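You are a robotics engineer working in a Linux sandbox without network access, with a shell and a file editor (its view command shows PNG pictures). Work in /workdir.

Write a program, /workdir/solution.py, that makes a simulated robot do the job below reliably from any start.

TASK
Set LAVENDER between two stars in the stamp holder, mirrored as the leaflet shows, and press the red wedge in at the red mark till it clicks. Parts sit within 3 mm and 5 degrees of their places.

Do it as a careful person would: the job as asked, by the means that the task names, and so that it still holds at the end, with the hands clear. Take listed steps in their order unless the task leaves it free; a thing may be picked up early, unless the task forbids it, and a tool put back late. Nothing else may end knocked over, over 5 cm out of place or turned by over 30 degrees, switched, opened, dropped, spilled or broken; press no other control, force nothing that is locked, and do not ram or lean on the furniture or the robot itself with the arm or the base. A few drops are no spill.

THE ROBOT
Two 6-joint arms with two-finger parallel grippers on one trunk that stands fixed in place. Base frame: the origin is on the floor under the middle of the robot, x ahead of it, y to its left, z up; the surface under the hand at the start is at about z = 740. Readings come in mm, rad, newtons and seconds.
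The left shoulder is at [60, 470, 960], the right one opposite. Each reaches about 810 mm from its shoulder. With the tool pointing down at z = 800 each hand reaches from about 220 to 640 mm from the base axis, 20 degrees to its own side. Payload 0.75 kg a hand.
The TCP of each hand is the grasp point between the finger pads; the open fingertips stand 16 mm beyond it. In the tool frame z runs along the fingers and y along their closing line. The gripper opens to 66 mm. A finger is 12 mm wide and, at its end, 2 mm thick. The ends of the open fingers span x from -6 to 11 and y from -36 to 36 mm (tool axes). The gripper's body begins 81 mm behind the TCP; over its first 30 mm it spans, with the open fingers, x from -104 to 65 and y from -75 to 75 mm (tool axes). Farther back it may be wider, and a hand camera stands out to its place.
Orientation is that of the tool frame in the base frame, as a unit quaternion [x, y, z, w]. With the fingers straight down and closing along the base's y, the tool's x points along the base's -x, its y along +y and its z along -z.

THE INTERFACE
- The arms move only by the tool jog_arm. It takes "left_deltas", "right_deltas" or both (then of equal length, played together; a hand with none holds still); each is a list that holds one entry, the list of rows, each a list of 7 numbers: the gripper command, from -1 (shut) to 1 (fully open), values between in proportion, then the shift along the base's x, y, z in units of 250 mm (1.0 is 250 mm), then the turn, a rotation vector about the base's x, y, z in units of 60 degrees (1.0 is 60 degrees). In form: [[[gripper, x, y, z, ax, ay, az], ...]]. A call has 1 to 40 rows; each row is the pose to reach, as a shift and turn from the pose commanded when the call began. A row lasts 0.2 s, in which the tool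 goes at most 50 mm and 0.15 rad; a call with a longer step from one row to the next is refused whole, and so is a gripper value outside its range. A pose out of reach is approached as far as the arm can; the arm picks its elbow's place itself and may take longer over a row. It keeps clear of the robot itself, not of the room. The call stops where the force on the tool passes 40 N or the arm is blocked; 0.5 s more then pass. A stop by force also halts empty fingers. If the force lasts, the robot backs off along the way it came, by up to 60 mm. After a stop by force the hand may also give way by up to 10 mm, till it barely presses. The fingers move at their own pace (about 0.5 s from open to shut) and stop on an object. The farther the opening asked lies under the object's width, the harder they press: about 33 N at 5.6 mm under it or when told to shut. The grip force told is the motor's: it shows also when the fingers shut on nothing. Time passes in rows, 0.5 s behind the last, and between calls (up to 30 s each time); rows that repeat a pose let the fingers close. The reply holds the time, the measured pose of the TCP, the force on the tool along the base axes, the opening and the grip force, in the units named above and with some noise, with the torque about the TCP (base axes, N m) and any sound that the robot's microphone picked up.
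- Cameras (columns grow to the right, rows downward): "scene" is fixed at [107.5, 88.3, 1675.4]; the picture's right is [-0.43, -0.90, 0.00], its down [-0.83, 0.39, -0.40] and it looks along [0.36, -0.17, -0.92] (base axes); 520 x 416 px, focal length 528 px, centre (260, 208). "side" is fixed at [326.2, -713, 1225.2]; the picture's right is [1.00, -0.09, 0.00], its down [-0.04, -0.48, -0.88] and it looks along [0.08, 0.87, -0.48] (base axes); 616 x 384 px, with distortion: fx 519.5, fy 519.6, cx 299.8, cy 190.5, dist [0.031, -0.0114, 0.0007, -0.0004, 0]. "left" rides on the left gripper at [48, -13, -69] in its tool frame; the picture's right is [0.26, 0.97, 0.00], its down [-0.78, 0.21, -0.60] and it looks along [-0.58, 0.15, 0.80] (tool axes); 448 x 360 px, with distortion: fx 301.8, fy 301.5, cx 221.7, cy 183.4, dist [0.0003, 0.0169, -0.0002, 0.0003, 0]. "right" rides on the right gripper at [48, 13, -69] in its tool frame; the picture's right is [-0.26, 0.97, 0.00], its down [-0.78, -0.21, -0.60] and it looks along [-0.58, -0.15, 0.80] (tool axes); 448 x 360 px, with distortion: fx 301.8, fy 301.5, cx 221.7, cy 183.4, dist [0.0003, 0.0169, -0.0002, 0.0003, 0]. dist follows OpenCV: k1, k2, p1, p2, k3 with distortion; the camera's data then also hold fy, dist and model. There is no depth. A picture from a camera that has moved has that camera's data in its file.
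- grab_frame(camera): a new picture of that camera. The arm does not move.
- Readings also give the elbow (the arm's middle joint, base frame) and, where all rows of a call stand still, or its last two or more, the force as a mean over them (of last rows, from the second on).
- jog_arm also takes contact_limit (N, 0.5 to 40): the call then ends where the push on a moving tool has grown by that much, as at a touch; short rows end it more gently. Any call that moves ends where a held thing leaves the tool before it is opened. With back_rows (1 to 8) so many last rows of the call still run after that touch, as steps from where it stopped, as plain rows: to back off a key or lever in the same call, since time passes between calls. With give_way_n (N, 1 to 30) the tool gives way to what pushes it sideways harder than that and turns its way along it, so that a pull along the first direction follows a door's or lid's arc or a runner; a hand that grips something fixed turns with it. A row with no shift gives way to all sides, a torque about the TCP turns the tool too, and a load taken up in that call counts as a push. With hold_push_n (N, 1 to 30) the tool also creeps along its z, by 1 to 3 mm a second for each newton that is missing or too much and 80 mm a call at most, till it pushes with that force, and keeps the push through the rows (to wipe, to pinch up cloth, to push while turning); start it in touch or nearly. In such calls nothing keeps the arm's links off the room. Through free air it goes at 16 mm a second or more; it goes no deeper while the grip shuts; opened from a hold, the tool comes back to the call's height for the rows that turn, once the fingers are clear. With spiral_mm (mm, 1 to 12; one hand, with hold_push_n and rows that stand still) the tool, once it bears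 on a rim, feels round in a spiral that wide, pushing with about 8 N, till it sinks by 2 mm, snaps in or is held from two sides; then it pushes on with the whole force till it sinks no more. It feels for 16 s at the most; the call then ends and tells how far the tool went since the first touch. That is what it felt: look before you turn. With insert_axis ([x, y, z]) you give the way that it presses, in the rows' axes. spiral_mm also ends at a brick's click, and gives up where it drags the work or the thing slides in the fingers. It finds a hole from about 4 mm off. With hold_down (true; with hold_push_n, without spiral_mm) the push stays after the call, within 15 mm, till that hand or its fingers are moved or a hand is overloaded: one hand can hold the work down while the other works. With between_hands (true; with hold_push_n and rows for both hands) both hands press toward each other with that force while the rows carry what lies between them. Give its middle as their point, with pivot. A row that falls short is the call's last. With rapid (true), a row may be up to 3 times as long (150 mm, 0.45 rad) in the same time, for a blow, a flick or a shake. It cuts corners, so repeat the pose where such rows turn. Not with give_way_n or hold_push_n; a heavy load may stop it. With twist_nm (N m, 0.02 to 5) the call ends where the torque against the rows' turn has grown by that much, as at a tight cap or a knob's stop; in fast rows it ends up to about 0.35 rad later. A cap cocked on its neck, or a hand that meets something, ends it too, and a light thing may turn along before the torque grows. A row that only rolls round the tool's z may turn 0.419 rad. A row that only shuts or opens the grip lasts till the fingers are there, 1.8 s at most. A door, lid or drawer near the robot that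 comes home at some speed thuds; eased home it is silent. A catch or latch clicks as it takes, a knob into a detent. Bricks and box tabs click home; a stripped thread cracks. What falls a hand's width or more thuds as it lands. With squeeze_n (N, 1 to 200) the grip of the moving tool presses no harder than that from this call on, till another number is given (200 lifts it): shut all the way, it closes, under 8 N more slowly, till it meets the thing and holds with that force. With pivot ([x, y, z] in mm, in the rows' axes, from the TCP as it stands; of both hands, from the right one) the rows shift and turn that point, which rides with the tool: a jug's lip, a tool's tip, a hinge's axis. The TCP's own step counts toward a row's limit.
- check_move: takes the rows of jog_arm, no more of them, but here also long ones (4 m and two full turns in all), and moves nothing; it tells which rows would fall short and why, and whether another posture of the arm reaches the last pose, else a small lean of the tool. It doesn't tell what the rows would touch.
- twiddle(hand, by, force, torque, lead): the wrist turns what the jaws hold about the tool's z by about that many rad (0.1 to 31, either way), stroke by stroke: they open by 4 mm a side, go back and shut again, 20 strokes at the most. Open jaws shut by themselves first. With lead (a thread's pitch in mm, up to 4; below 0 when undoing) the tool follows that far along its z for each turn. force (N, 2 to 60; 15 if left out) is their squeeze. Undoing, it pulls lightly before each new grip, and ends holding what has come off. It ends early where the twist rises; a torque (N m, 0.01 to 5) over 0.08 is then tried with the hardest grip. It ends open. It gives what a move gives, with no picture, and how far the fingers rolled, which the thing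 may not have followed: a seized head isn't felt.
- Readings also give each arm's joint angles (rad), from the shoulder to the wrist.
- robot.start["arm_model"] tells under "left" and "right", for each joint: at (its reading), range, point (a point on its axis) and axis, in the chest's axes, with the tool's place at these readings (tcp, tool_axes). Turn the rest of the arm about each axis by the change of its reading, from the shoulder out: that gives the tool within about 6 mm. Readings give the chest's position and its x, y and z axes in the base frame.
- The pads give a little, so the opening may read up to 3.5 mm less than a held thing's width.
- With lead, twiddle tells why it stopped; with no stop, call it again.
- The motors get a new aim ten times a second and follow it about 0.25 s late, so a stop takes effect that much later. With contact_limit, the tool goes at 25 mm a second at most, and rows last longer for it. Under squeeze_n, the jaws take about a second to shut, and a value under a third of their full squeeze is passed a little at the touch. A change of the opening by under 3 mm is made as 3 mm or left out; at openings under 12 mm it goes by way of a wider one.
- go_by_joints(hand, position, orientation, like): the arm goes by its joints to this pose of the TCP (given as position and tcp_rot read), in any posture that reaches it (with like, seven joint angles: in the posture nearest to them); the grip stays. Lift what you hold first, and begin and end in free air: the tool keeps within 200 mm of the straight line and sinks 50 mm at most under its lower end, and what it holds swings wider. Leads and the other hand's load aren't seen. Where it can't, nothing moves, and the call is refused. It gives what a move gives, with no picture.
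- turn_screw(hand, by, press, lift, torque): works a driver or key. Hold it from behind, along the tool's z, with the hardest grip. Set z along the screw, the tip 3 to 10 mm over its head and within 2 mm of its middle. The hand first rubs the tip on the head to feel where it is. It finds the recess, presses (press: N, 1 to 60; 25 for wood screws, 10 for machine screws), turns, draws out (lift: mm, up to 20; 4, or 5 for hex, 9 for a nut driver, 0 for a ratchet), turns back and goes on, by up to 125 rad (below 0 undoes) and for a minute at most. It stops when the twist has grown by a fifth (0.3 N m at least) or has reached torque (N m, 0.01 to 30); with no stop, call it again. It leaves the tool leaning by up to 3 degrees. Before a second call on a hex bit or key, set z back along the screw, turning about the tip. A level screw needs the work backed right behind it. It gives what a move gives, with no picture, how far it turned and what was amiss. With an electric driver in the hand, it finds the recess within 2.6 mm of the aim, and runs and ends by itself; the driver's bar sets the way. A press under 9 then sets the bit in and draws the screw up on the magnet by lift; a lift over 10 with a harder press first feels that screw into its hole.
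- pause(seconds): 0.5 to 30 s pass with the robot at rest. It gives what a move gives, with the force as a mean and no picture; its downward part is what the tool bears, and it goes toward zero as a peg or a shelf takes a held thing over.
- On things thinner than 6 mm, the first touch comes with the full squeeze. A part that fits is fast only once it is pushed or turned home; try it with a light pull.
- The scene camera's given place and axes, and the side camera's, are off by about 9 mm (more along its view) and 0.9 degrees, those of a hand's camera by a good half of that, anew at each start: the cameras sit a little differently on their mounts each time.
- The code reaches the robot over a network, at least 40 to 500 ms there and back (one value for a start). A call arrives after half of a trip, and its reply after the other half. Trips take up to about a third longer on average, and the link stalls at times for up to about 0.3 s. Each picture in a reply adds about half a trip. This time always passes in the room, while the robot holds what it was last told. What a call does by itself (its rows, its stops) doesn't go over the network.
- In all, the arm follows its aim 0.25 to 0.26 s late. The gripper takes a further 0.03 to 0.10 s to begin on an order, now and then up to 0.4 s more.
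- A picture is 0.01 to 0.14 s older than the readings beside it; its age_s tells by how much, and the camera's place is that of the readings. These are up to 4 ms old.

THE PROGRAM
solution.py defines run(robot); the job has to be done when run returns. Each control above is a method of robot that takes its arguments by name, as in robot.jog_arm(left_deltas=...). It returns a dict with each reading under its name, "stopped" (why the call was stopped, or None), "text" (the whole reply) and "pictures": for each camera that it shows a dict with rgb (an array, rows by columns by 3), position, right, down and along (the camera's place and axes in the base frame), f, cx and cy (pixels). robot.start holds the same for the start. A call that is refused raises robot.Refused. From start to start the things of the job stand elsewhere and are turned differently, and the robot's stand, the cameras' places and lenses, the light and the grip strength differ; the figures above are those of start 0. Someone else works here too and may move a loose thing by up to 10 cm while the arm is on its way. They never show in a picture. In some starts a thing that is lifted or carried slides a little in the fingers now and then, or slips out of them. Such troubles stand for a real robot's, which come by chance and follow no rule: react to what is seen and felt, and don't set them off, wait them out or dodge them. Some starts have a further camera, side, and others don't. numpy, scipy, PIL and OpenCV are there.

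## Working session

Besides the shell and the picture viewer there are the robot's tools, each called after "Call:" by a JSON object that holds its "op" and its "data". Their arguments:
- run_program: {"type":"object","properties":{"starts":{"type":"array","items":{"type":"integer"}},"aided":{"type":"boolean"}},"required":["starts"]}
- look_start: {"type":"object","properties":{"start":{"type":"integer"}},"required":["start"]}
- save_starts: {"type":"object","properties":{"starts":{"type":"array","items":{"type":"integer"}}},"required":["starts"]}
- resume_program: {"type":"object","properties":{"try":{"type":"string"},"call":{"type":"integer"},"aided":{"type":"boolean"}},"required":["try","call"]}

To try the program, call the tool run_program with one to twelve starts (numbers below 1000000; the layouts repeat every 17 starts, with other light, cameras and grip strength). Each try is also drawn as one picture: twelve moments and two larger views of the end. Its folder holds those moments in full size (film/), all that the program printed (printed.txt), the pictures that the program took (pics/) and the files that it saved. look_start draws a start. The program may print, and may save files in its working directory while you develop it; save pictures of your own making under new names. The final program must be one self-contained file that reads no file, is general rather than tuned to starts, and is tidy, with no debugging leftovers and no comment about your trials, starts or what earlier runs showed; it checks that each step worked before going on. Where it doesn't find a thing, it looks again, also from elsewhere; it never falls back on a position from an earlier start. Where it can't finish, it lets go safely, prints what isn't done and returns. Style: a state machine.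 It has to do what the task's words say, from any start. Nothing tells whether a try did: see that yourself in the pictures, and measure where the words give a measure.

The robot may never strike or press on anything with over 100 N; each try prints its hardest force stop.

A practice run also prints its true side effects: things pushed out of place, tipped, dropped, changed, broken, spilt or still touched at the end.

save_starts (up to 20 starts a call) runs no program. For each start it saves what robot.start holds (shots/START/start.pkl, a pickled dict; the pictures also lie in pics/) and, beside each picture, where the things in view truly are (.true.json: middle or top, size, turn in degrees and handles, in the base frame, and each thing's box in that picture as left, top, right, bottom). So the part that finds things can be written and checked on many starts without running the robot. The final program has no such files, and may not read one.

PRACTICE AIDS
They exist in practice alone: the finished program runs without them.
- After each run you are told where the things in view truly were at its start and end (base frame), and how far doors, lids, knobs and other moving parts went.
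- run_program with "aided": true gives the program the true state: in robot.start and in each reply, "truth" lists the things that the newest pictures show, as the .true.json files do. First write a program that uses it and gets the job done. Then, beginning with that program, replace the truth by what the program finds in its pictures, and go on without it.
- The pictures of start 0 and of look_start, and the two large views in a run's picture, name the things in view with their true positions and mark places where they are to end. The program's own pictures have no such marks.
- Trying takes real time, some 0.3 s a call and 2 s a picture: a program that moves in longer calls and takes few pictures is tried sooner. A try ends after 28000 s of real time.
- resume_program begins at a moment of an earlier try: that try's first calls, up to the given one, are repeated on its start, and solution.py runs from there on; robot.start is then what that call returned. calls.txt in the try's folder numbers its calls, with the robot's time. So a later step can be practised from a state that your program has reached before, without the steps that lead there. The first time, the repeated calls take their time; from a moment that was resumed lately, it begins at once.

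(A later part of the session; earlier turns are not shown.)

View /workdir/v/a.png

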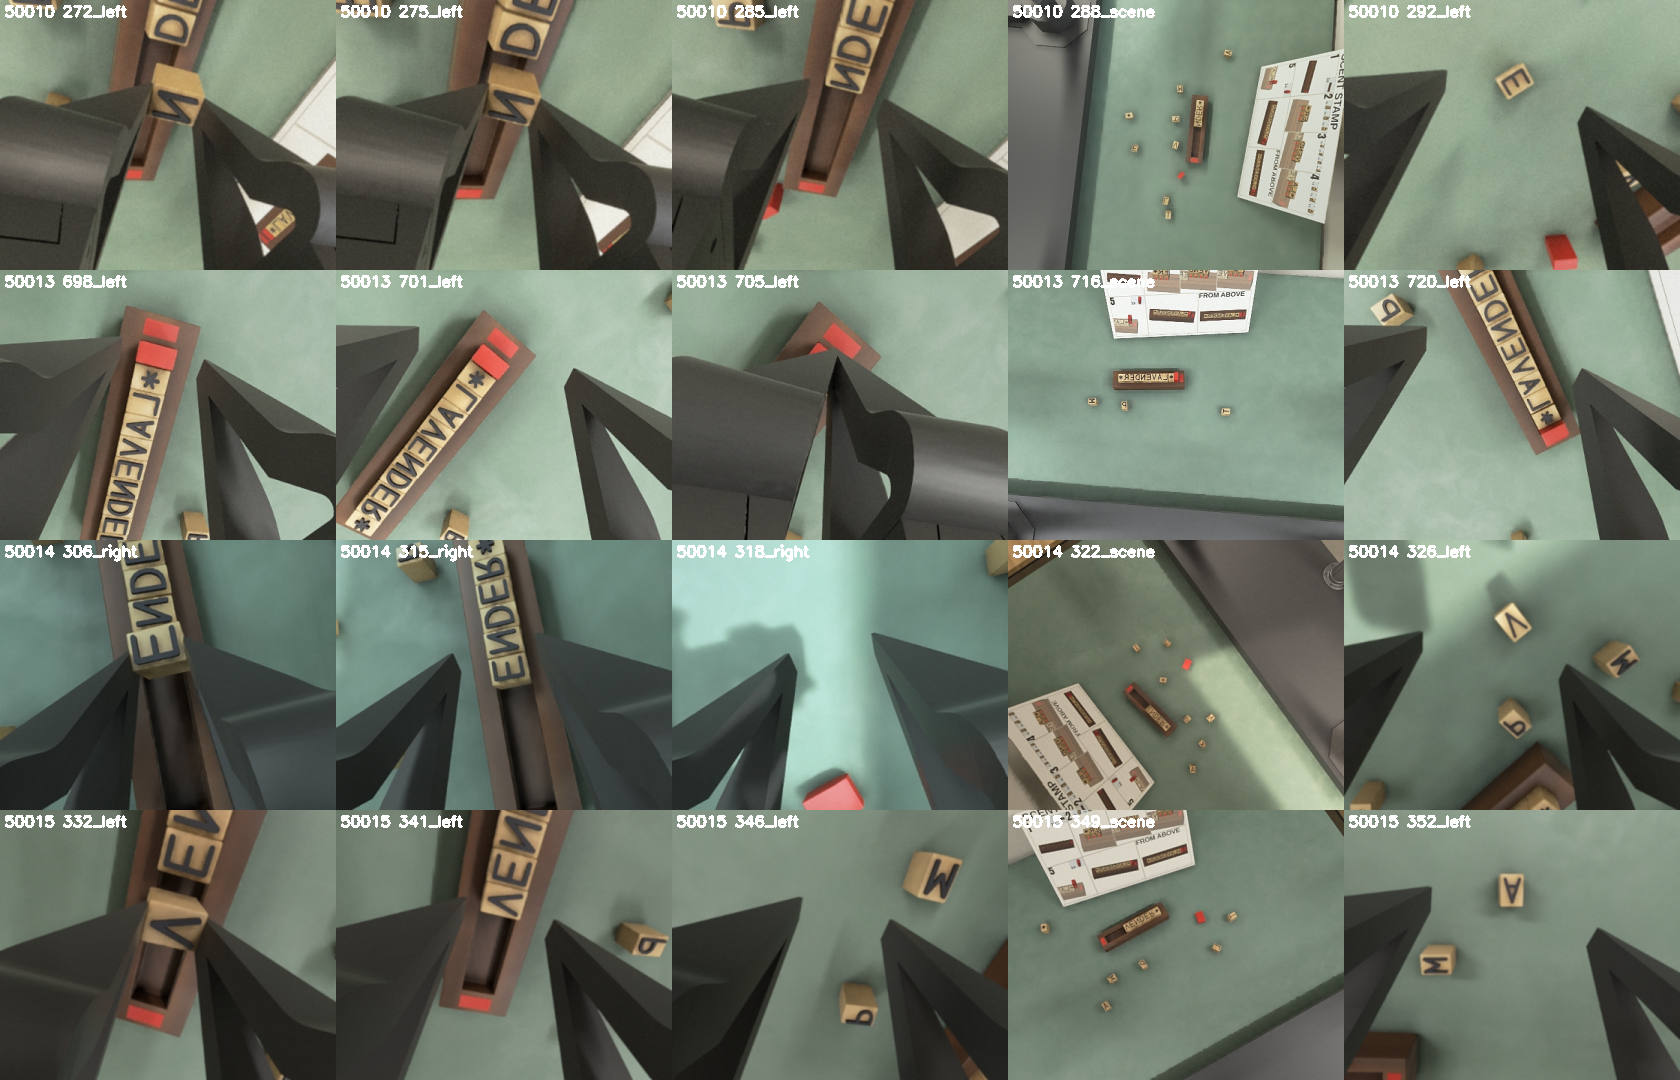

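View /workdir/v/b.png

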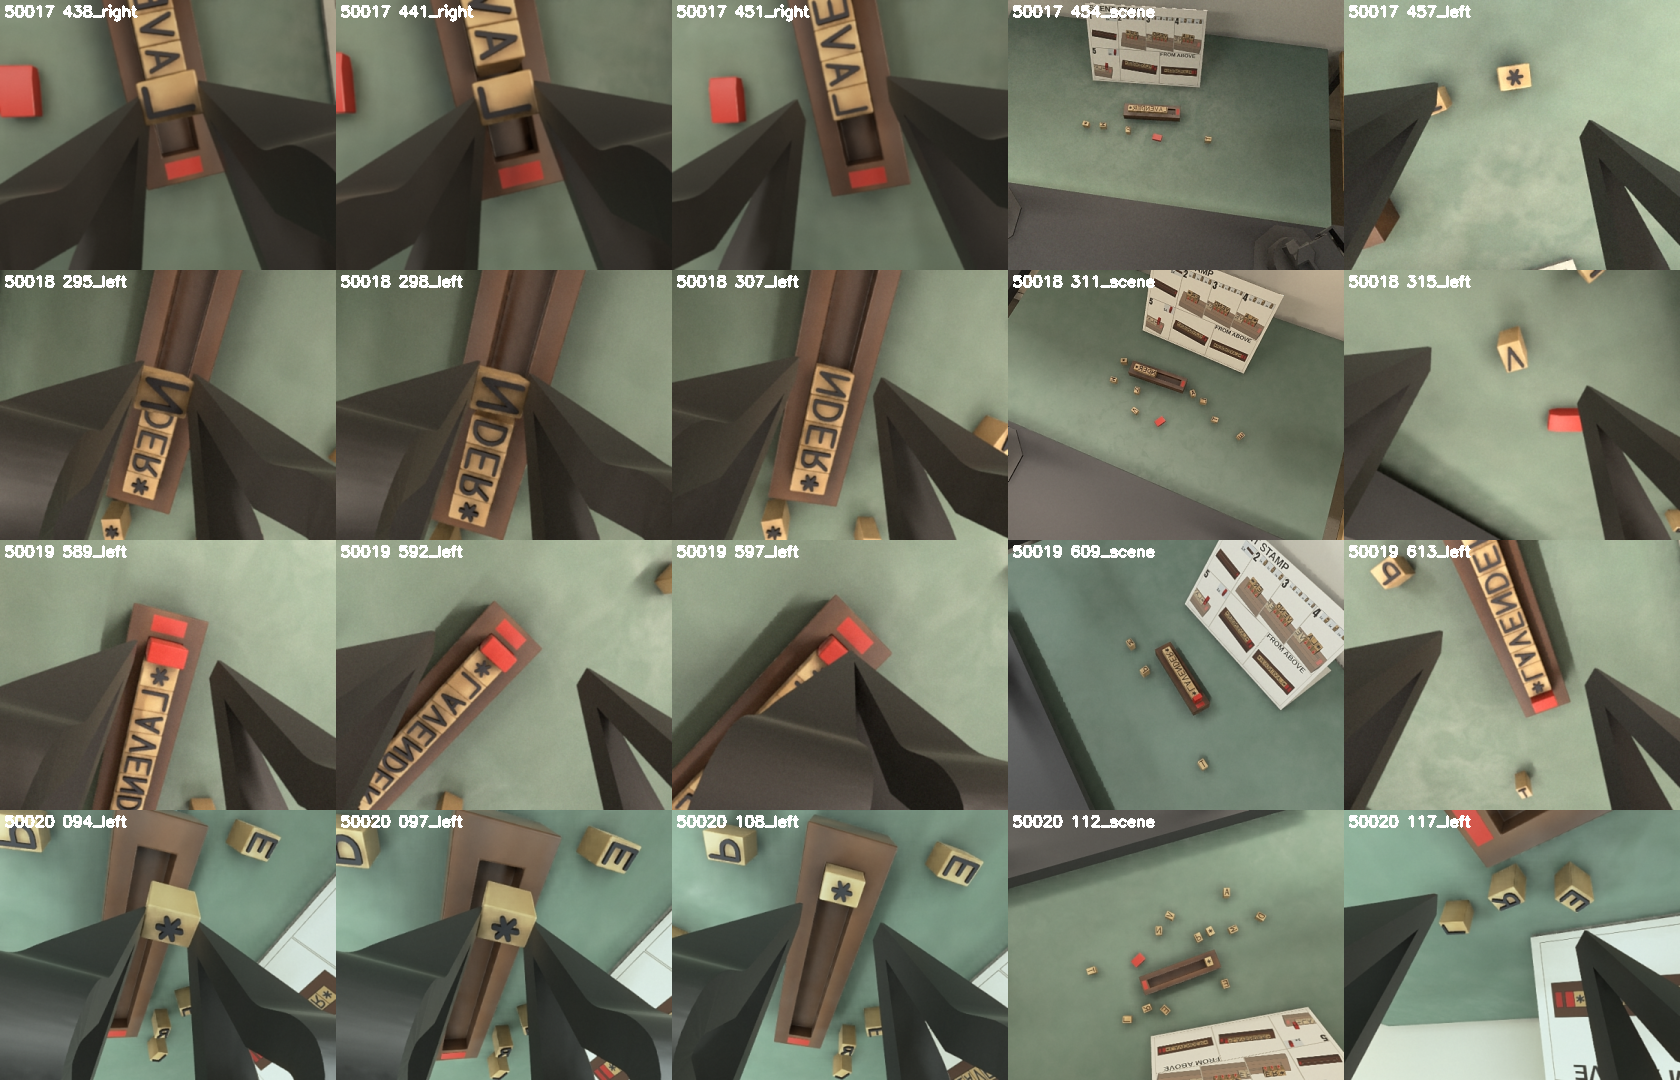

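```bash
cd /workdir; ls runs/036_start50013; head -20 runs/036_start50013/calls.txt; tail -50 runs/036_start50013/calls.txt | cut -c1-200; grep -n "def \|^class " solution.py | sed -n '95,220p'
```

```text
calls.txt
film
film.png
pics
printed.txt
solution.py
1 3.8 s jog_arm
2 4.7 s go_by_joints
3 9.8 s jog_arm
4 10.7 s jog_arm
5 11.6 s go_by_joints
6 11.8 s grab_frame
7 17.1 s jog_arm
8 18.3 s pause
9 18.4 s grab_frame
10 19.9 s jog_arm
11 21.1 s pause
12 21.3 s grab_frame
13 26.5 s jog_arm
14 27.7 s pause
15 27.9 s grab_frame
16 33.4 s jog_arm
17 35.1 s jog_arm
18 36.3 s pause
19 36.4 s grab_frame
20 42.0 s jog_arm
634 1142.2 s jog_arm
635 1144.3 s jog_arm
636 1149.4 s jog_arm
637 1150.5 s jog_arm
638 1151.6 s jog_arm
639 1153.5 s jog_arm
640 1154.7 s pause
641 1154.9 s grab_frame
642 1157.5 s jog_arm
643 1158.7 s pause
644 1158.9 s grab_frame
645 1161.2 s jog_arm
646 1162.5 s jog_arm
647 1163.7 s pause
648 1163.9 s grab_frame
649 1165.5 s jog_arm
650 1167.6 s jog_arm
651 1169.3 s jog_arm
652 1170.8 s jog_arm
653 1172.2 s jog_arm
654 1174.1 s jog_arm
655 1175.4 s jog_arm
656 1177.1 s jog_arm
657 1182.2 s jog_arm
658 1183.7 s jog_arm
659 1183.9 s grab_frame
660 1189.5 s jog_arm
661 1192.1 s jog_arm
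662 1193.3 s pause
663 1193.5 s grab_frame
664 1198.5 s jog_arm
665 1199.7 s pause
666 1199.8 s grab_frame
667 1205.3 s jog_arm
668 1207.2 s jog_arm
669 1208.4 s pause
670 1208.5 s grab_frame
671 1210.9 s jog_arm
672 1212.1 s pause
673 1212.3 s grab_frame
674 1213.8 s jog_arm
675 1215.1 s jog_arm
676 1217.1 s jog_arm
677 1218.6 s jog_arm
678 1220.1 s jog_arm
679 1221.6 s jog_arm
680 1223.1 s jog_arm
681 1225.0 s jog_arm
682 1230.1 s jog_arm
683 1231.8 s jog_arm
837:def middle_equations(view, body, blob):
846:def overlap(view, body, blob):
854:def find_pose(view, body, blob, others):
872:def read_block(view, body, others):
897:def letter_fit(view, body, slack):
902:def slide_between(seat, other):
908:def read_wedge(view, body, others):
920:def find_leaflet(view):
943:def find_holder(view):
960:class World:
963:    def __init__(self, robot):
976:    def states(self, thing):
981:    def add(self, body, doubt, turn_doubt=0.3):
986:    def doubt(self, body, doubt, turn_doubt):
989:    def remove(self, body):
996:    def add_to_row(self, body, seat):
1003:    def loose(self):
1006:    def everything(self):
1015:    def shift(self, step):
1022:    def scan(self):
1037:    def align_scene(self, view, blobs):
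1051:    def outlines(self, view, bodies, margin=0.0):
1058:    def red_mark(self, view):
1061:    def leaflet_outline(self, view):
1064:    def explained(self, view):
1069:    def holder_has_moved(self, view):
1077:    def track_holder(self, view):
1089:    def leftovers(self, view):
1102:    def over_holder(self, point):
1105:    def on_holder(self, blob):
1108:    def discover_touching(self, view):
1113:    def discover(self, view, blobs, doubt):
1124:    def look(self, arm):
1149:    def loosen(self, arm):
1159:    def place_camera(self, arm, view):
1161:        def camera(errors):
1166:    def by_state(self, arm, by_errors, body, equations):
1173:    def pair_up(self, arm, view, blobs):
1187:        def distances(expected, spread):
1211:    def adjust(self, arm, view, blobs):
1216:        def improve(edges):
1253:    def drop_doubtful(self, view, edges):
1263:    def apply_doubts(self, upset, covariance):
1274:    def measure_held(self, view):
1286:        def trial(seat, spread, reach, toll):
1309:    def is_seated(self, view, body):
1324:    def measure_wedge(self, view):
1341:    def leaflet_distances(self, points):
1346:    def room(self, points, obstacles):
1358:    def clearance(self, tool, opening, handled=None):
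1377:class Grasp:
1380:    def __init__(self, arm, body, rest, quarter, pitch):
1391:    def slot_cost(self):
1401:def grasps_of(world, body, rests):
1406:def hover_over(tool):
1412:def effort(world, body, arm, tool, opening, spare=5.0):
1427:def free_spots(world, body, count=5):
1441:def table_poses(world, body, rests):
1446:def place_along_slot(index):
1452:def seat_in_slot(body, x):
1456:def slot_goals(holder_pose, body, index):
1462:def slot_in_reach(world, holder_pose, spare):
1472:def plan_pull(world):
1492:class Move:
1495:    def __init__(self, cost, body, grasp, source, target):
1500:def like_turns(body):
1506:def plan_move(world, body, places_in_slot, spare):
1522:    def cost(key, grasp):
1525:    def cheapest(grasp, places):
1546:def plan_press(world, body, top):
1558:def plan_hold(world, blob):
1571:def plan_grab(world, body, yaws):
1588:def plan_view(world, arm, point, distance, seen_from, axis=None):
1606:def lifted(arm, q, height, back):
1614:def plan_route(world, arm, goal):
1619:    def room(q):
1624:    def least_room(path):
1644:def parking(hand, loaded=False):
1668:def depth_in_slot(body):
1675:class Job:
1678:    def __init__(self, robot):
1686:    def run(self):
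1702:    def is_locked(self):
1705:    def is_loaded(self, arm):
1708:    def park(self, arm):
1715:    def travel(self, arm, tool):
1721:    def release(self, arm):
1728:    def look(self, arm):
1737:    def look_at_holder(self, arm):
1747:    def view_from(self, arm, point, distance, seen_from, axis=None):
1762:    def nearer_arms(self, point):
1765:    def view_of(self, point, distance, seen_from, axis=None):
1771:    def visit_unknown(self, visits):
1785:    def is_wanted(self, body):
1789:    def slot_goals(self, body):
1792:    def lift(self, arm, body, seat):
1799:    def needs_regrasp(self):
1802:    def insert_again(self, arm):
1811:    def cost_of_placing(self, pose):
1815:    def place_on_table(self):
1825:    def prepare(self):
1833:    def survey(self):
1847:    def choose(self):
1877:    def search(self):
1904:    def pull(self):
1924:    def pick(self):
1928:        def tool():
1931:        def is_as_planned():
1957:    def fish(self):
1992:    def carry(self):
2004:    def set_down(self):
2022:    def insert(self):
2027:        def tool(x, across, depth, tilt=0.0):
2031:        def within_reach(x, leeway=0):
2039:        def entrance():
2046:        def is_held_up(pose, allowance):
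2085:    def inspect(self):
2110:    def press(self):
2114:        def top():
2117:        def tool(height=0.0):
2120:        def miss():
2153:    def recover(self):
2168:    def finish(self):
2189:def run(robot):
```

```bash
cd /workdir; sed -n 1675,2190p solution.py
```

```text
class Job:
    """The state machine: each state is a method that returns the next state or raises a Setback."""

    def __init__(self, robot):
        self.world = World(robot)
        self.arms = self.world.arms
        self.active = self.move = self.target = self.stray = self.first_seat = None
        self.setbacks = self.searches = self.pulls = self.regrasps = self.insertions = self.presses = 0
        self.holder_in_doubt = self.may_fish = False
        self.press_aim, self.trouble = np.zeros(3), ""

    def run(self):
        state = State.PREPARE
        for step in itertools.count():
            try:
                state = getattr(self, state.name.lower())()
            except Exception as setback:
                self.setbacks, self.trouble = self.setbacks + 1, str(setback)
                state = (State.DONE if state is State.FINISH else
                         State.FINISH if state is State.RECOVER and self.setbacks > MOST_SETBACKS else State.RECOVER)
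            if state is State.DONE:
                return
            if step > MOST_STEPS:
                state, self.trouble = State.FINISH, "it takes too many steps"

    # -- moves and looks that the states share

    def is_locked(self):
        return len(self.world.row) > len(ROW) and any(arm.clicked for arm in self.arms.values())

    def is_loaded(self, arm):
        return bool(self.world.held) and self.world.held.arm is arm

    def park(self, arm):
        arm.follow(plan_route(self.world, arm, parking(arm.hand, self.is_loaded(arm))))
        if not arm.command_known:
            arm.anchor_command()
        if self.active is arm and not self.is_loaded(arm):
            self.active = None

    def travel(self, arm, tool):
        if self.active not in (None, arm):
            self.park(self.active)
        self.active = arm
        arm.follow(plan_route(self.world, arm, arm.joints_for(tool)))

    def release(self, arm):
        if self.is_loaded(arm):
            self.world.held.arm = None
            self.world.held = None
        arm.set_opening(min(arm.width + SPARE_OPENING, FULL_OPENING))
        arm.move(raised(arm.tool(), 15), raised(arm.tool(), HOVER))

    def look(self, arm):
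        world = self.world
        view = world.look(arm)
        if self.is_loaded(arm) and arm.width < EMPTY_WIDTH:
            raise Setback("a thing slipped out of the fingers")
        if world.holder and world.holder_has_moved(view):
            raise Setback("the holder isn't where it was")
        return view

    def look_at_holder(self, arm):
        """A picture that confirms the holder's place; a poor fit gets a second picture and a wider search."""
        world = self.world
        for enough in (0.8, 0.5):
            view = self.look(arm)
            if Edges(view, world.holder, world.everything(), 3).support(2.5) >= enough:
                return view
            world.doubt(world.holder, 3.0, DEG)
        raise Setback("the holder isn't seen clearly")

    def view_from(self, arm, point, distance, seen_from, axis=None):
        tool = plan_view(self.world, arm, point, distance, seen_from, axis)
        if tool is None:
            return None
        calibrate = not arm.mount_known and not self.is_loaded(arm)
        if not self.is_loaded(arm):
            arm.opening = 40.0 if calibrate else FULL_OPENING
        self.travel(arm, tool)
        if calibrate:
            mount = fit_mount(arm.picture(), arm.hand, arm.width)
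            if mount is not None:
                arm.mount, arm.mount_known = mount, True
            arm.set_opening(FULL_OPENING)
        return self.look(arm)

    def nearer_arms(self, point):
        return sorted(self.arms.values(), key=lambda arm: norm(point - SHOULDER[arm.hand]) - 60 * (arm is self.active))

    def view_of(self, point, distance, seen_from, axis=None):
        """A picture of a point, each time from another side and by whichever hand can take it; or None."""
        views = (self.view_from(arm, point, distance + more, seen_from, axis)
                 for more in (0, 75) for arm in self.nearer_arms(point))
        return next(filter(None, views), None)

    def visit_unknown(self, visits):
        """Looks closely, up to so many times in all, at every thing whose pose or letter is in doubt."""
        for _ in range(40):
            unknown = [body for body in self.world.loose() if not body.understood and len(body.seen_from) < visits]
            if not unknown:
                return
            hand = (self.active or self.arms["left"]).tool()[:3, 3]
            body = min(unknown, key=lambda body: norm(body.position - hand)
                       + 1000 * (self.nearer_arms(body.position)[0] is not self.active))
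            lying = body.posed and abs(body.pose[2, 2]) < 0.5
            axis = body.pose[:3, 2 if body.material == WOOD else 1] if lying else None
            if not self.view_of(body.position, 175, body.seen_from, axis):
                body.seen_from.append(np.zeros(3))

    def is_wanted(self, body):
        index = len(self.world.row)
        return body.material == RED if index == len(ROW) else body.letter == ROW[index]

    def slot_goals(self, body):
        return slot_goals(self.world.holder.pose, body, len(self.world.row))

    def lift(self, arm, body, seat):
        body.arm, body.seat = arm, seat
        body.grasp_pitch = math.atan2(*-arm.tool()[2, [0, 2]])
        self.world.held, self.first_seat, self.insertions = body, seat, 0
        arm.move(raised(arm.tool(), 14), hover_over(arm.tool()))
        self.look(arm)

    def needs_regrasp(self):
        return self.regrasps < 3 and slide_between(self.first_seat, self.world.held.seat) > 1.15

    def insert_again(self, arm):
        """A thing that has met something on its way into the slot gets one more try from the same grasp."""
        self.world.doubt(self.world.holder, 3.0, DEG)
        if self.insertions > 1:
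            arm.shunned.append(arm.joints)
            raise Setback("a thing didn't go into the slot")
        arm.move(raised(arm.tool(), 20))
        return State.CARRY

    def cost_of_placing(self, pose):
        body = self.world.held
        return effort(self.world, body, body.arm, pose @ inv(body.seat), body.arm.width + SPARE_OPENING, 0)

    def place_on_table(self):
        """The best pose on the table for the held thing, upright if that can be."""
        poses = table_poses(self.world, self.world.held, RESTS if self.world.held.posed else RESTS[:1])
        costs = [self.cost_of_placing(pose) + 5 * (1 - pose[2, 2]) for pose in poses]
        if min(costs) == math.inf:
            raise Setback("there is no place for the thing in the hand")
        return poses[np.argmin(costs)]

    # -- the states

    def prepare(self):
        for arm in self.arms.values():
            arm.opening = 40.0
            arm.follow([parking(arm.hand)])
            arm.anchor_command()
        self.world.scan()
        return State.SURVEY

    def survey(self):
        """Lets each hand that hasn't yet done so look over its side of the table, which also measures its errors."""
        world = self.world
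        for arm in self.arms.values():
            near = sorted(world.loose(), key=lambda body: norm(body.position - SHOULDER[arm.hand]))[:7]
            middle = np.mean([body.position for body in near] or [(450, 0, TABLE_Z)], 0)
            seen_from = []
            for distance in (300, 220) if not arm.surveyed else ():
                self.view_from(arm, middle, distance, seen_from)
            if world.holder and not arm.surveyed:
                self.view_from(arm, world.holder.position, 230, seen_from)
            arm.surveyed = True
        return State.CHOOSE

    def choose(self):
        """Plans the next move: the row's next thing if it can be had, else whatever may bring it to light."""
        world = self.world
        if self.is_locked():
            return State.FINISH
        if world.holder is None:
            return State.SEARCH
        if self.holder_in_doubt:
            return State.INSPECT
        if len(world.row) > len(ROW):
            return State.PRESS
        self.visit_unknown(2)
        if self.pulls < 3 and not slot_in_reach(world, world.holder.pose, 5):
            self.move = plan_pull(world)
            if self.move:
                return State.PULL
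        wanted = [body for body in world.loose() if body.posed and self.is_wanted(body)]
        fallen = [body for body in world.loose() if body.material == WOOD and body.understood and not body.upright]
        for bodies, spare in itertools.product((wanted, fallen), (5, 1.5)):
            moves = [plan_move(world, body, self.slot_goals(body) if bodies is wanted else None, spare)
                     for body in bodies]
            if any(moves):
                self.move = min(filter(None, moves), key=lambda move: move.cost)
                return State.PICK
        awkward = wanted + fallen + [body for body in world.loose() if not body.posed]
        if awkward and self.may_fish:
            self.stray, self.may_fish = awkward[self.searches % len(awkward) * (not wanted)].position, False
            return State.FISH
        return State.SEARCH

    def search(self):
        """Looks for what is missing, each time more thoroughly."""
        world = self.world
        self.searches += 1
        if self.searches > MOST_SEARCHES:
            self.trouble = "the holder or the next part can't be found or reached"
            return State.FINISH
        if self.active:
            self.park(self.active)
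        world.scan()
        if self.searches > 1:
            for arm in self.arms.values():
                arm.shunned.clear()
            for body in world.loose():
                if body.letter not in tuple(ROW):
                    body.certainty = 0.0
                    body.seen_from.clear()
        for y, x in grid(range(-400, 501, 180), (360, 590)) if self.searches in (3, 5) else ():
            view = self.view_of(np.array([x, y, TABLE_Z]), 280, [])
            if view and not world.holder:
                world.track_holder(view)
            if view:
                world.discover_touching(view)
        self.visit_unknown(4)
        self.may_fish, self.holder_in_doubt = self.searches > 1, True
        return State.CHOOSE

    def pull(self):
        """Slides the holder over the table to where the arms reach all of its slot."""
        world, holder = self.world, self.world.holder
        arm, grip, shift = self.move
        self.pulls += 1
        arm.opening = FULL_OPENING
        self.travel(arm, hover_over(holder.pose @ grip))
        self.look_at_holder(arm)
        arm.approach(raised(holder.pose @ grip, 24), 3)
        arm.approach(holder.pose @ grip)
        arm.set_opening(0.0)
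        if abs(arm.width - 2 * HOLDER_HALF[1]) > 4:
            raise Setback("the fingers didn't get hold of the holder")
        start = arm.tool()
        arm.move(shifted(start, shift), pace=0.1)
        holder.pose = shifted(holder.pose, step_between(start, arm.tool())[:3] * (1, 1, 0))
        world.doubt(holder, 3.0, 2 * DEG)
        self.release(arm)
        return State.INSPECT

    def pick(self):
        world, body, grasp = self.world, self.move.body, self.move.grasp
        arm, planned, letter = grasp.arm, body.pose, body.letter

        def tool():
            return body.pose @ self.move.taken_at

        def is_as_planned():
            self.look(arm)
            step = step_between(planned, body.pose)
            return (body in world.bodies and body.posed and body.letter == letter
                    and norm(step[:3]) < 12 and norm(step[3:]) < 12 * DEG)

        arm.opening = grasp.width + SPARE_OPENING
        self.travel(arm, hover_over(tool()))
        if not is_as_planned() or effort(world, body, arm, tool(), arm.opening, 0) == math.inf:
            return State.CHOOSE
        arm.approach(raised(tool(), 12), 4)
        if not is_as_planned():
            arm.move(raised(arm.tool(), HOVER - 12))
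            return State.CHOOSE
        arm.approach(tool(), 2.5)
        arm.set_opening(0.0)
        if not grasp.width - 4 < arm.width < grasp.width + 1.5:
            arm.shunned.append(arm.joints)
            world.doubt(body, 5, 0.3)
            body.forget()
            raise Setback("the fingers didn't get hold")
        world.remove(body)
        self.target = self.move.target
        self.lift(arm, body, frame(grasp.tool[:3, :3].T, (inv(arm.tool()) @ body.pose)[:3, 3] * (1, 0, 1)))
        return State.CARRY

    def fish(self):
        """Grabs a thing that lies anyhow on the holder or against another, to put it on a free part of the table."""
        world = self.world
        view = self.view_of(self.stray, 160, [])
        for body in world.loose():
            if math.dist(body.position[:2], self.stray[:2]) < (12 if body.posed else 40):
                world.remove(body)
        blobs = [(norm(view.project(self.stray) - blob.middle) / view.scale(self.stray), blob)
                 for blob in (world.leftovers(view) if view else ())]
        distance, blob = min(blobs, key=lambda entry: entry[0], default=(math.inf, None))
        if distance > 45:
            return State.CHOOSE
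        self.holder_in_doubt = True
        middle, yaws = plan_hold(world, blob)
        body = Body(blob.material, middle)
        grab = plan_grab(world, body, yaws)
        if grab is None:
            raise Setback("a stray part can't be reached")
        arm, tool = grab
        arm.opening = GRAB_OPENING
        self.travel(arm, hover_over(raised(tool, 10)))
        self.look(arm)
        arm.approach(raised(tool, 12), 3)
        arm.approach(raised(tool, -1))
        arm.set_opening(0.0)
        if world.holder:
            world.doubt(world.holder, 2.0, DEG)
        if not EMPTY_WIDTH < arm.width < 40:
            arm.shunned.append(arm.joints)
            raise Setback("the fingers didn't get hold of a stray part")
        upright = rot_z(math.atan2(tool[1, 1], tool[0, 1]) - math.pi / 2)
        self.target = None
        self.lift(arm, body, inv(tool) @ frame(upright, apply(tool, PAD_MIDDLE) + (0, 0, body.half[2] - 11)))
        return State.CARRY

    def carry(self):
        """Decides where the held thing goes, from how it really sits in the fingers."""
        world, body = self.world, self.world.held
        if self.target is not None and self.target[2, 3] > RIM_Z:
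            if (world.holder and self.insertions < 2 and self.is_wanted(body) and not self.needs_regrasp()
                    and any(self.cost_of_placing(goal) < math.inf for goal, _ in self.slot_goals(body))):
                return State.INSERT
            self.regrasps, self.target = self.regrasps + 1, None
        if self.target is None or self.cost_of_placing(self.target) == math.inf:
            self.target = self.place_on_table()
        return State.SET_DOWN

    def set_down(self):
        world, body, target = self.world, self.world.held, self.target
        arm = body.arm
        self.travel(arm, hover_over(target @ inv(body.seat)))
        self.look(arm)
        if (self.cost_of_placing(target) == math.inf
                or any(other.distances(target[None, :3, 3])[0] < 22 for other in world.bodies)):
            self.target = None
            return State.CARRY
        arm.approach(raised(target, 10) @ inv(body.seat))
        arm.move(raised(target, -1.5) @ inv(body.seat), pace=0.1)
        body.pose = nudged(target, step_between(target, arm.tool() @ body.seat) * (1, 1, 0, 0, 0, 1))
        world.add(body, *((2.5, 3 * DEG) if body.posed else (10.0, 0.3)))
        body.seen_from.clear()
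        self.release(arm)
        self.look(arm)
        return State.CHOOSE

    def insert(self):
        world, body = self.world, self.world.held
        arm, place = body.arm, place_along_slot(len(world.row))
        side = np.sign(apply(inv(world.holder.pose), SHOULDER[arm.hand])[1])

        def tool(x, across, depth, tilt=0.0):
            edge = frame(rot_x(-side * tilt), (x, side * across, HOLDER_HALF[2] - depth))
            return world.holder.pose @ edge @ frame(position=(0, -side, 1) * body.half) @ inv(body.seat)

        def within_reach(x, leeway=0):
            """The first place from x on, or else just before x, where the arm can hold the thing in the slot."""
            onward = np.arange(x, max(x, SLOT_HALF_LENGTH - 3 * BLOCK_HALF[0]) + 1, 2)
            for there in (*onward, *(x - np.arange(leeway + 1))):
                if arm.reaches(tool(there, body.half[1], 9)) is not None:
                    return there
            raise Setback("the slot is out of reach")

        def entrance():
            """Where along the slot the thing waits above it and where it goes in."""
            snug = max(place, world.row[-1].seat[0, 3] + BLOCK_HALF[0] + body.half[0]) if world.row else place
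            gap = min(ENTRY_GAP, (SLOT_HALF_LENGTH - body.half[0] - snug) / 2)
            x = within_reach(snug + gap, gap - 4)
            return max(x, snug + ENTRY_GAP - 1), x

        def is_held_up(pose, allowance):
            return arm.tool()[2, 3] > pose[2, 3] + allowance

        self.insertions += 1
        for each in self.arms.values():
            each.clicked = False
        self.travel(arm, raised(tool(entrance()[0], *OVER_SLOT), 24))
        self.look_at_holder(arm)
        if self.needs_regrasp():
            return State.CARRY
        over, entry = entrance()
        arm.approach(tool(over, *OVER_SLOT))
        if is_held_up(tool(over, *OVER_SLOT), 6):
            return self.insert_again(arm)
        self.look_at_holder(arm)
        if self.needs_regrasp():
            return State.CARRY
        if norm(step_between(arm.tool(), tool(entry, *OVER_SLOT))[:2]) > 1.5:
            arm.approach(tool(entry, *OVER_SLOT))
        depth = depth_in_slot(body)
        arm.move(*(tool(entry, *stage) for stage in TO_THE_WALL), pace=0.08)
        arm.move(*(tool(entry, *stage) for stage in INTO_SLOT), tool(entry, body.half[1], depth), pace=0.08)
        if is_held_up(tool(entry, body.half[1], depth), 4):
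            return self.insert_again(arm)
        world.doubt(world.holder, 2.0, DEG)
        if body.material == WOOD:
            place = within_reach(place - 2) + 2
            arm.move(tool(place - 2, body.half[1], depth), pace=0.08)
            # A block that is let go while it presses on its neighbour may spring over.
            eased = (inv(world.holder.pose) @ arm.tool() @ body.seat)[0, 3] + 1
            arm.move(tool(eased, body.half[1], depth), pace=0.08)
        world.add_to_row(body, seat_in_slot(body, place))
        self.release(arm)
        view = self.look(arm)
        self.searches, self.regrasps, self.may_fish = 0, 0, False
        seated = [world.is_seated(view, thing) for thing in world.row[-2:]]
        self.holder_in_doubt = not all(seated) or len(world.row) == len(ROW)
        return State.CHOOSE

    def inspect(self):
        """Looks the holder over: the row ends at the first thing that is seen amiss, and all else is stray."""
        world, views, seen_from = self.world, [], []
        spots = grid(range(-90, 91, 30), (0,), (HOLDER_HALF[2] + 10,))
        unconfirmed, amiss, unseen = list(world.row), [], np.ones(len(spots), bool)
        while (unconfirmed or unseen.any()) and len(views) < 5:
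            x = 0.65 * [*spots[unseen, 0], *(body.seat[0, 3] for body in unconfirmed)][0] if views else 0.0
            view = self.view_of(apply(world.holder.pose, (x, 0, HOLDER_HALF[2])), 200, seen_from)
            if view is None:
                break
            views.append(view)
            verdicts = {body: world.is_seated(view, body) for body in unconfirmed}
            unconfirmed = [body for body in unconfirmed if not verdicts[body]]
            amiss = [body for body in unconfirmed if body in amiss or verdicts[body] is not None]
            unseen &= ~view.shows(apply(world.holder.pose, spots), 25)
        if amiss:
            del world.row[world.row.index(amiss[0]):]
        strays = [view.on_plane(blob.middle, RIM_Z + 10)[0]
                  for view in views for blob in world.leftovers(view) if world.on_holder(blob)]
        self.stray = max(strays, key=lambda point: point @ world.holder.pose[:3, 0], default=None)
        if not all(arm.surveyed for arm in self.arms.values()):
            return State.SURVEY
        self.holder_in_doubt = False
        return State.FISH if strays else State.CHOOSE

    def press(self):
        """Presses on the middle of the wedge with the shut fingertips, harder step by step, till it clicks."""
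        world, wedge = self.world, self.world.row[-1]

        def top():
            return apply(world.holder.pose @ wedge.seat, (0, 0, wedge.half[2]))

        def tool(height=0.0):
            return shifted(from_top, top() + self.press_aim + (0, 0, height))

        def miss():
            return step_between(tool(), arm.tool())[:3]

        self.presses += 1
        plan = plan_press(world, wedge, top())
        if plan is None or self.presses > MOST_PRESSES:
            self.trouble = "the wedge can't be pressed home"
            return State.FINISH
        arm, from_top = plan
        arm.opening = FULL_OPENING
        self.travel(arm, tool(45))
        seated = world.is_seated(self.look_at_holder(arm), wedge)
        if not seated and (seated is not None or self.presses == 1):
            raise Setback("the wedge isn't seen in its place")
        arm.opening = 0.0
        arm.approach(tool(18), 1.5)
        self.look(arm)
        arm.approach(tool(12), 1.5)
        arm.move(tool(-2), pace=0.08)
        for force in PRESS_FORCES:
            if not arm.clicked and -4 < miss()[2] < 9.5 and norm(miss()[:2]) < 4:
                arm.push_down(force, -0.7 * miss() * (1, 1, 0))
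        drift = miss()
        arm.push_down(0)
        arm.move(raised(arm.tool(), HOVER))
        if self.is_locked():
            return State.FINISH
        # A wedge that is pressed off its middle leans over and takes the fingertips along.
        self.press_aim = np.clip(self.press_aim - 0.3 * drift * (1, 1, 0), -2.5, 2.5)
        if abs(drift[2]) > 4:
            world.row.pop()
        raise Setback("the wedge didn't click")

    def recover(self):
        """Takes the arms out of the way and looks at everything anew."""
        world = self.world
        if world.held and world.held.arm.width < EMPTY_WIDTH:
            world.held = None
        for arm in self.arms.values():
            if arm is self.active or not arm.command_known:
                if not self.is_loaded(arm):
                    arm.set_opening(min(arm.width + SPARE_OPENING, FULL_OPENING))
                arm.move(raised(arm.tool(), 25))
                self.park(arm)
        world.scan()
        self.target, self.holder_in_doubt = None, True
        return State.FINISH if self.setbacks > MOST_SETBACKS else State.CARRY if world.held else State.CHOOSE

    def finish(self):
        """Says what isn't done, puts down what is still held and takes the hands away."""
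        world = self.world
        if not self.is_locked():
            print(f"Not done: {min(len(world.row), len(ROW))} of {len(ROW)} blocks are set and the wedge "
                  f"hasn't clicked; {self.trouble}.")
        with contextlib.suppress(Setback):
            if world.held:
                self.target = self.place_on_table()
                self.set_down()
        if world.held:
            arm = world.held.arm
            self.park(arm)
            world.everything()
            arm.move(raised(arm.tool(), TABLE_Z - world.held.corners()[:, 2].min()), pace=0.1)
            self.release(arm)
        if self.active:
            self.park(self.active)
        return State.DONE


def run(robot):
    Job(robot).run()
```

```bash
cd /workdir; cat > /tmp/m2.py <<'E'
import glob,cv2,numpy as np,os,sys
r=sys.argv[1]; lo=int(sys.argv[2]); hi=int(sys.argv[3]); name=sys.argv[4]
fs=[f for f in sorted(glob.glob(f'/workdir/runs/036_start{r}/pics/*.png')) if lo<=int(os.path.basename(f).split('_')[0])<=hi]
ims=[]
for f in fs:
    im=cv2.resize(cv2.imread(f),(150,120),interpolation=cv2.INTER_AREA); cv2.putText(im,os.path.basename(f)[:5],(3,12),0,.42,(255,255,255),1); ims.append(im)
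n=13
while len(ims)%n: ims.append(np.zeros_like(ims[0]))
cv2.imwrite(f'/workdir/v/{name}.png',np.vstack([np.hstack(ims[i:i+n]) for i in range(0,len(ims),n)]))
print(len(fs))
E
python /tmp/m2.py 50013 0 9999 a; for d in runs/036_*; do echo $d $(ls $d/pics/*.png | wc -l); done
```

```text
156
runs/036_start50010 110
runs/036_start50011 99
runs/036_start50012 128
runs/036_start50013 156
runs/036_start50014 116
runs/036_start50015 108
runs/036_start50016 118
runs/036_start50017 118
runs/036_start50018 138
runs/036_start50019 130
runs/036_start50020 123
runs/036_start50021 120
```

View /workdir/v/a.png

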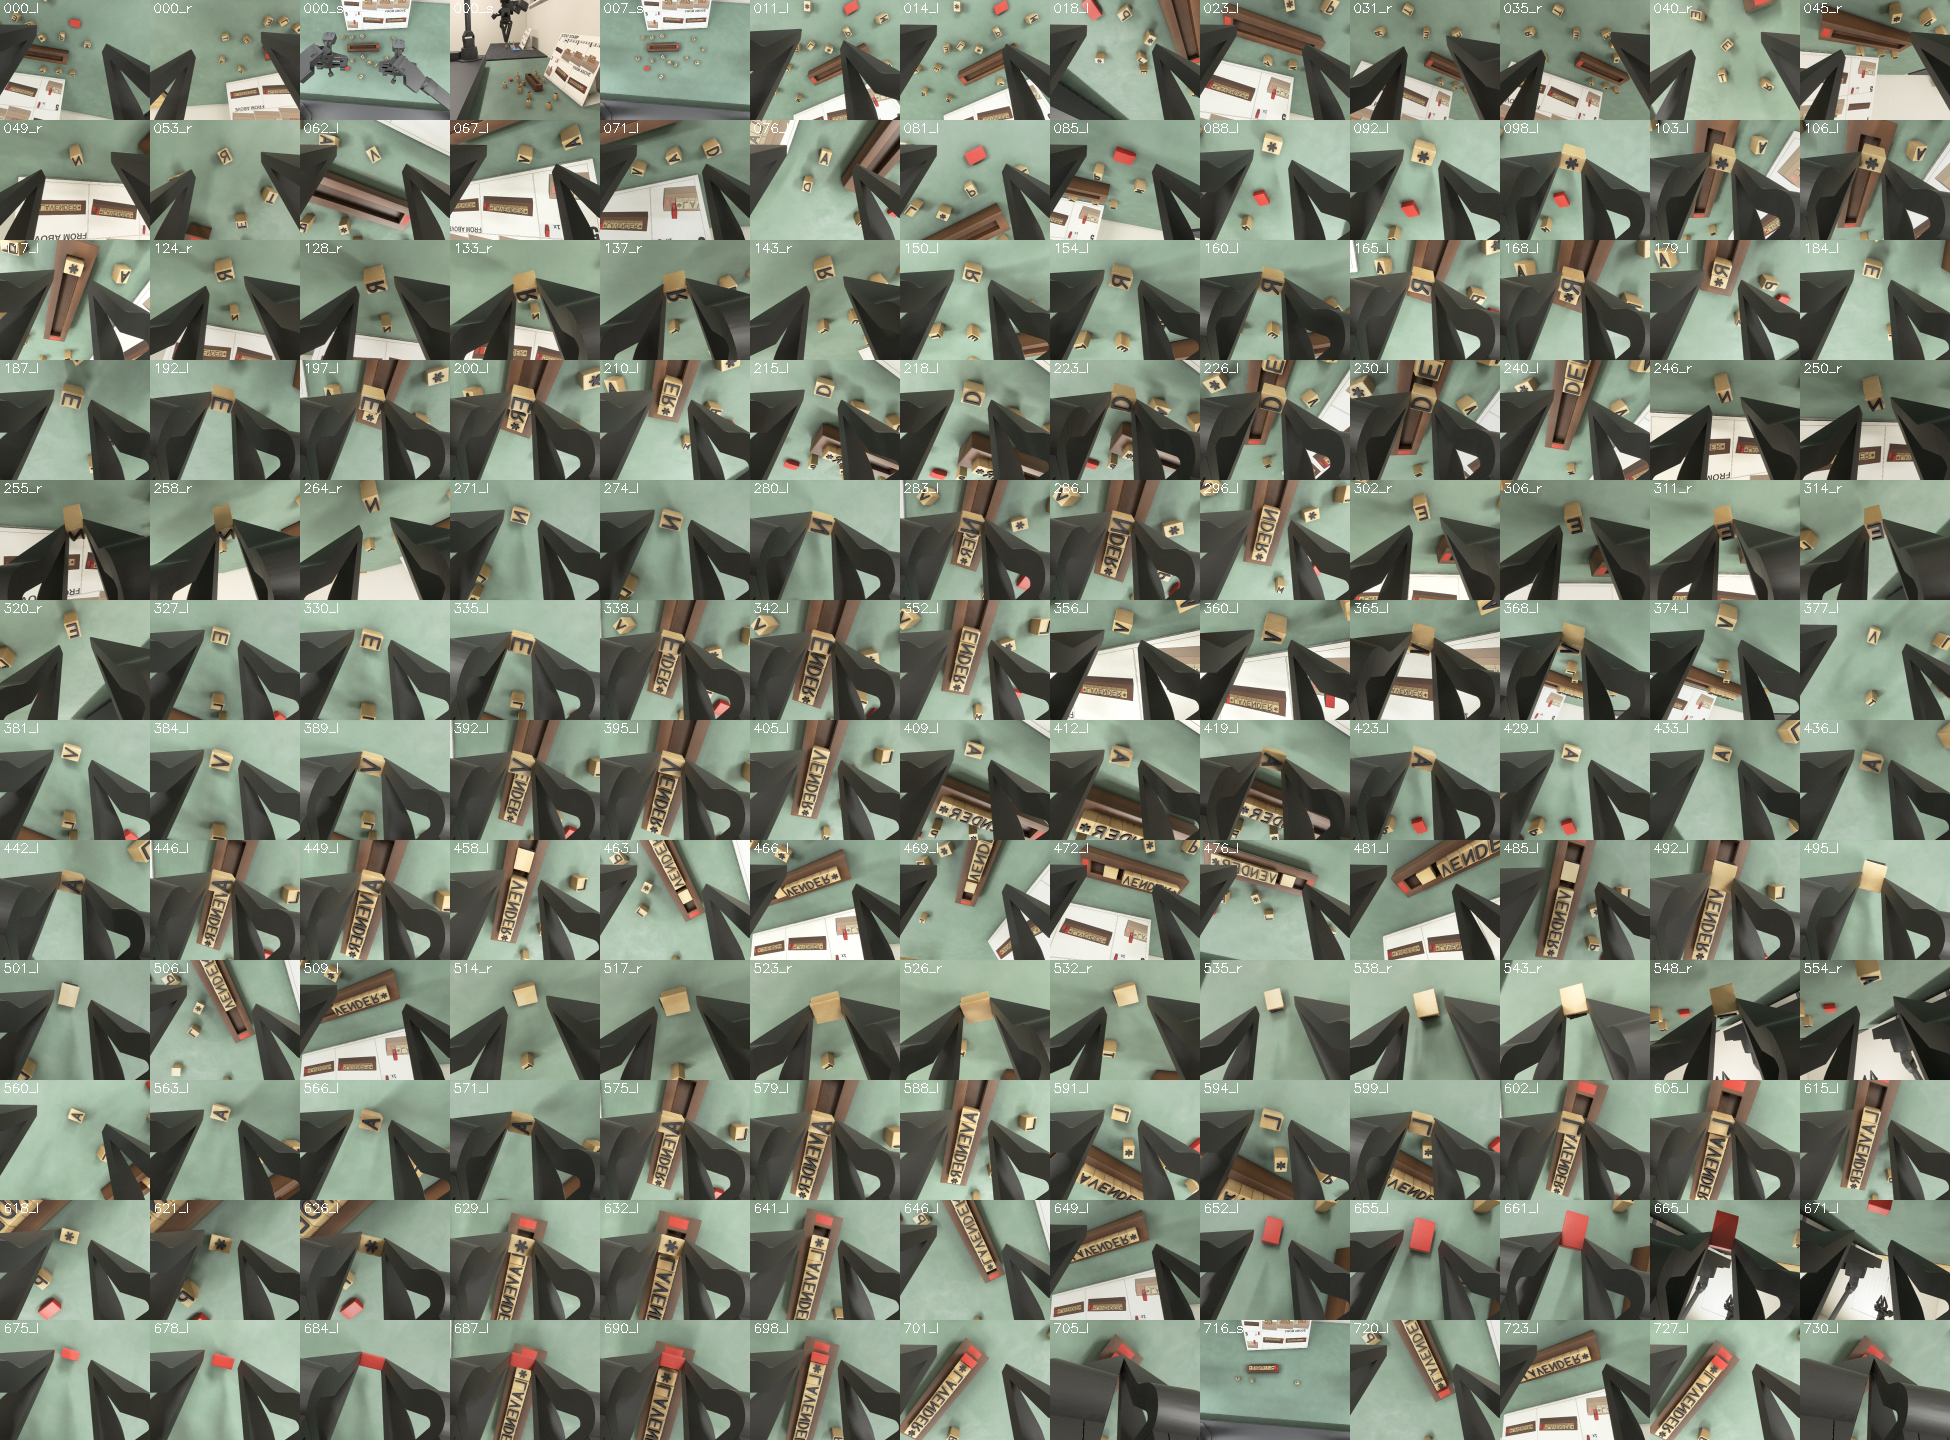

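```bash
cd /workdir; for r in 50010 50011 50012 50014 50015 50016 50017 50018 50019 50020 50021; do python /tmp/m2.py $r 45 9999 s$r; done
```

```text
97
86
115
103
96
105
105
124
117
110
108
```

View /workdir/v/s50010.png

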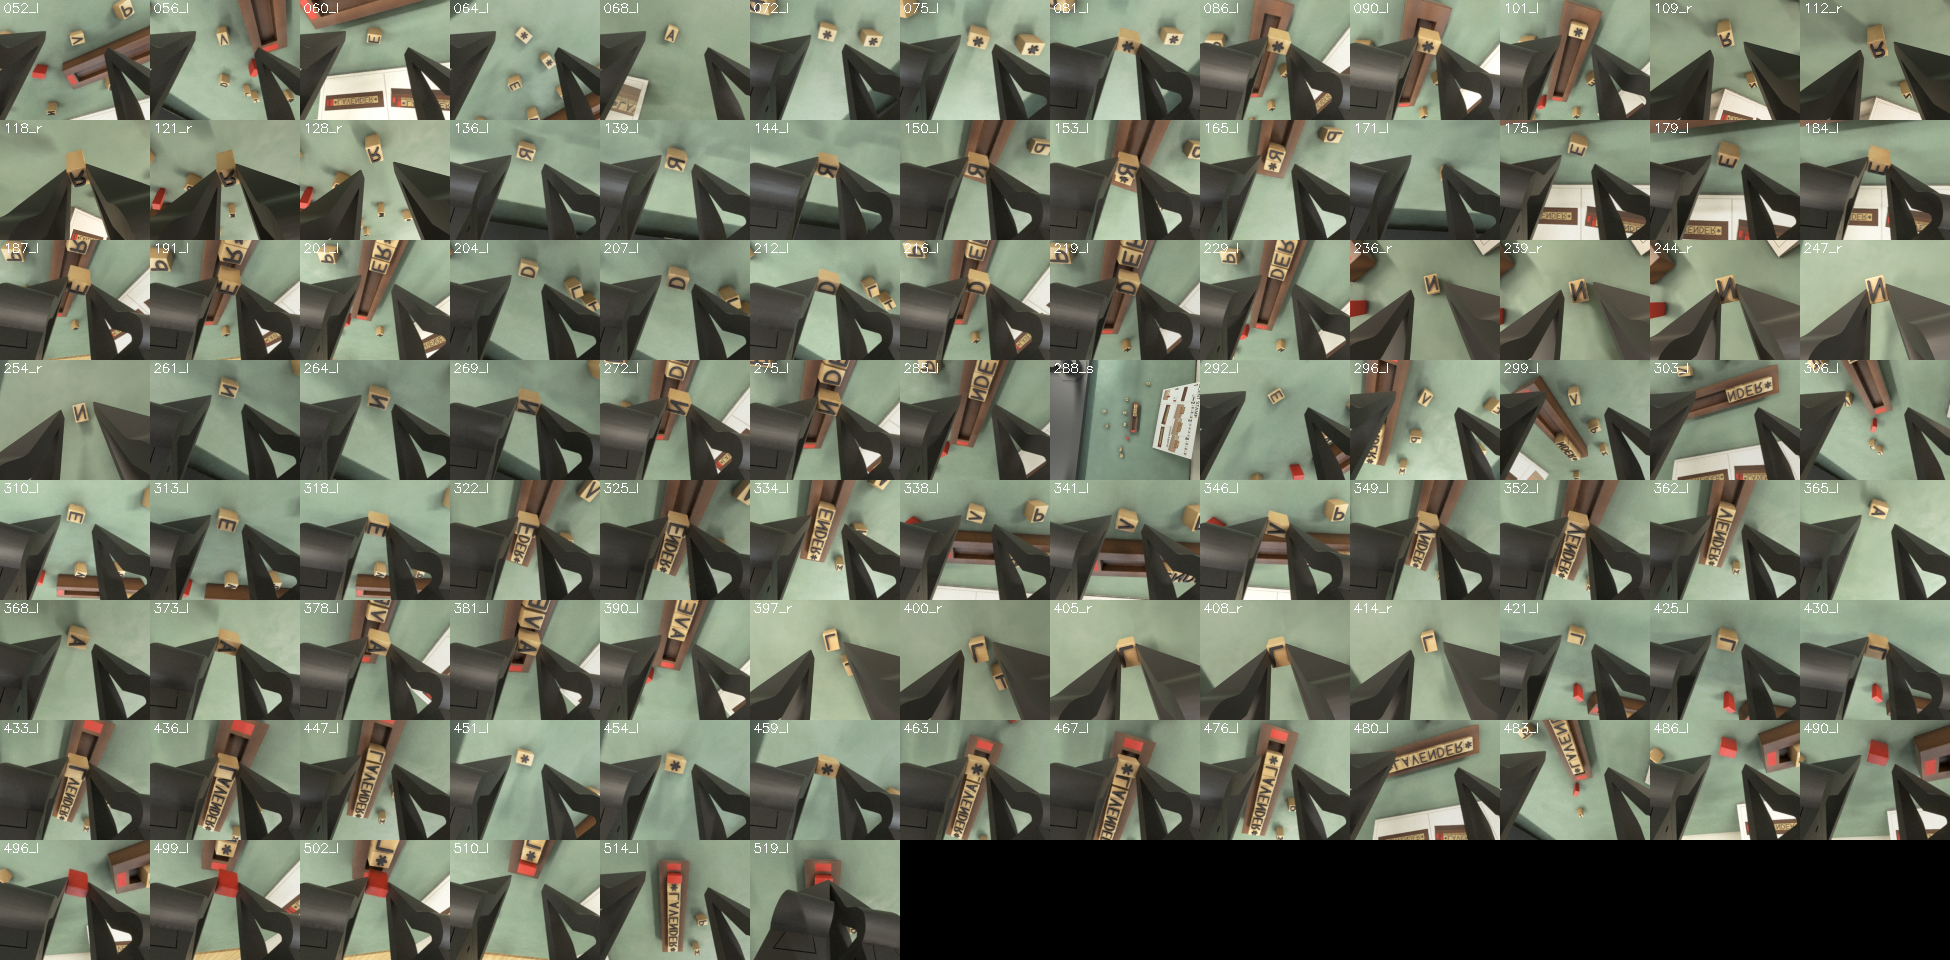

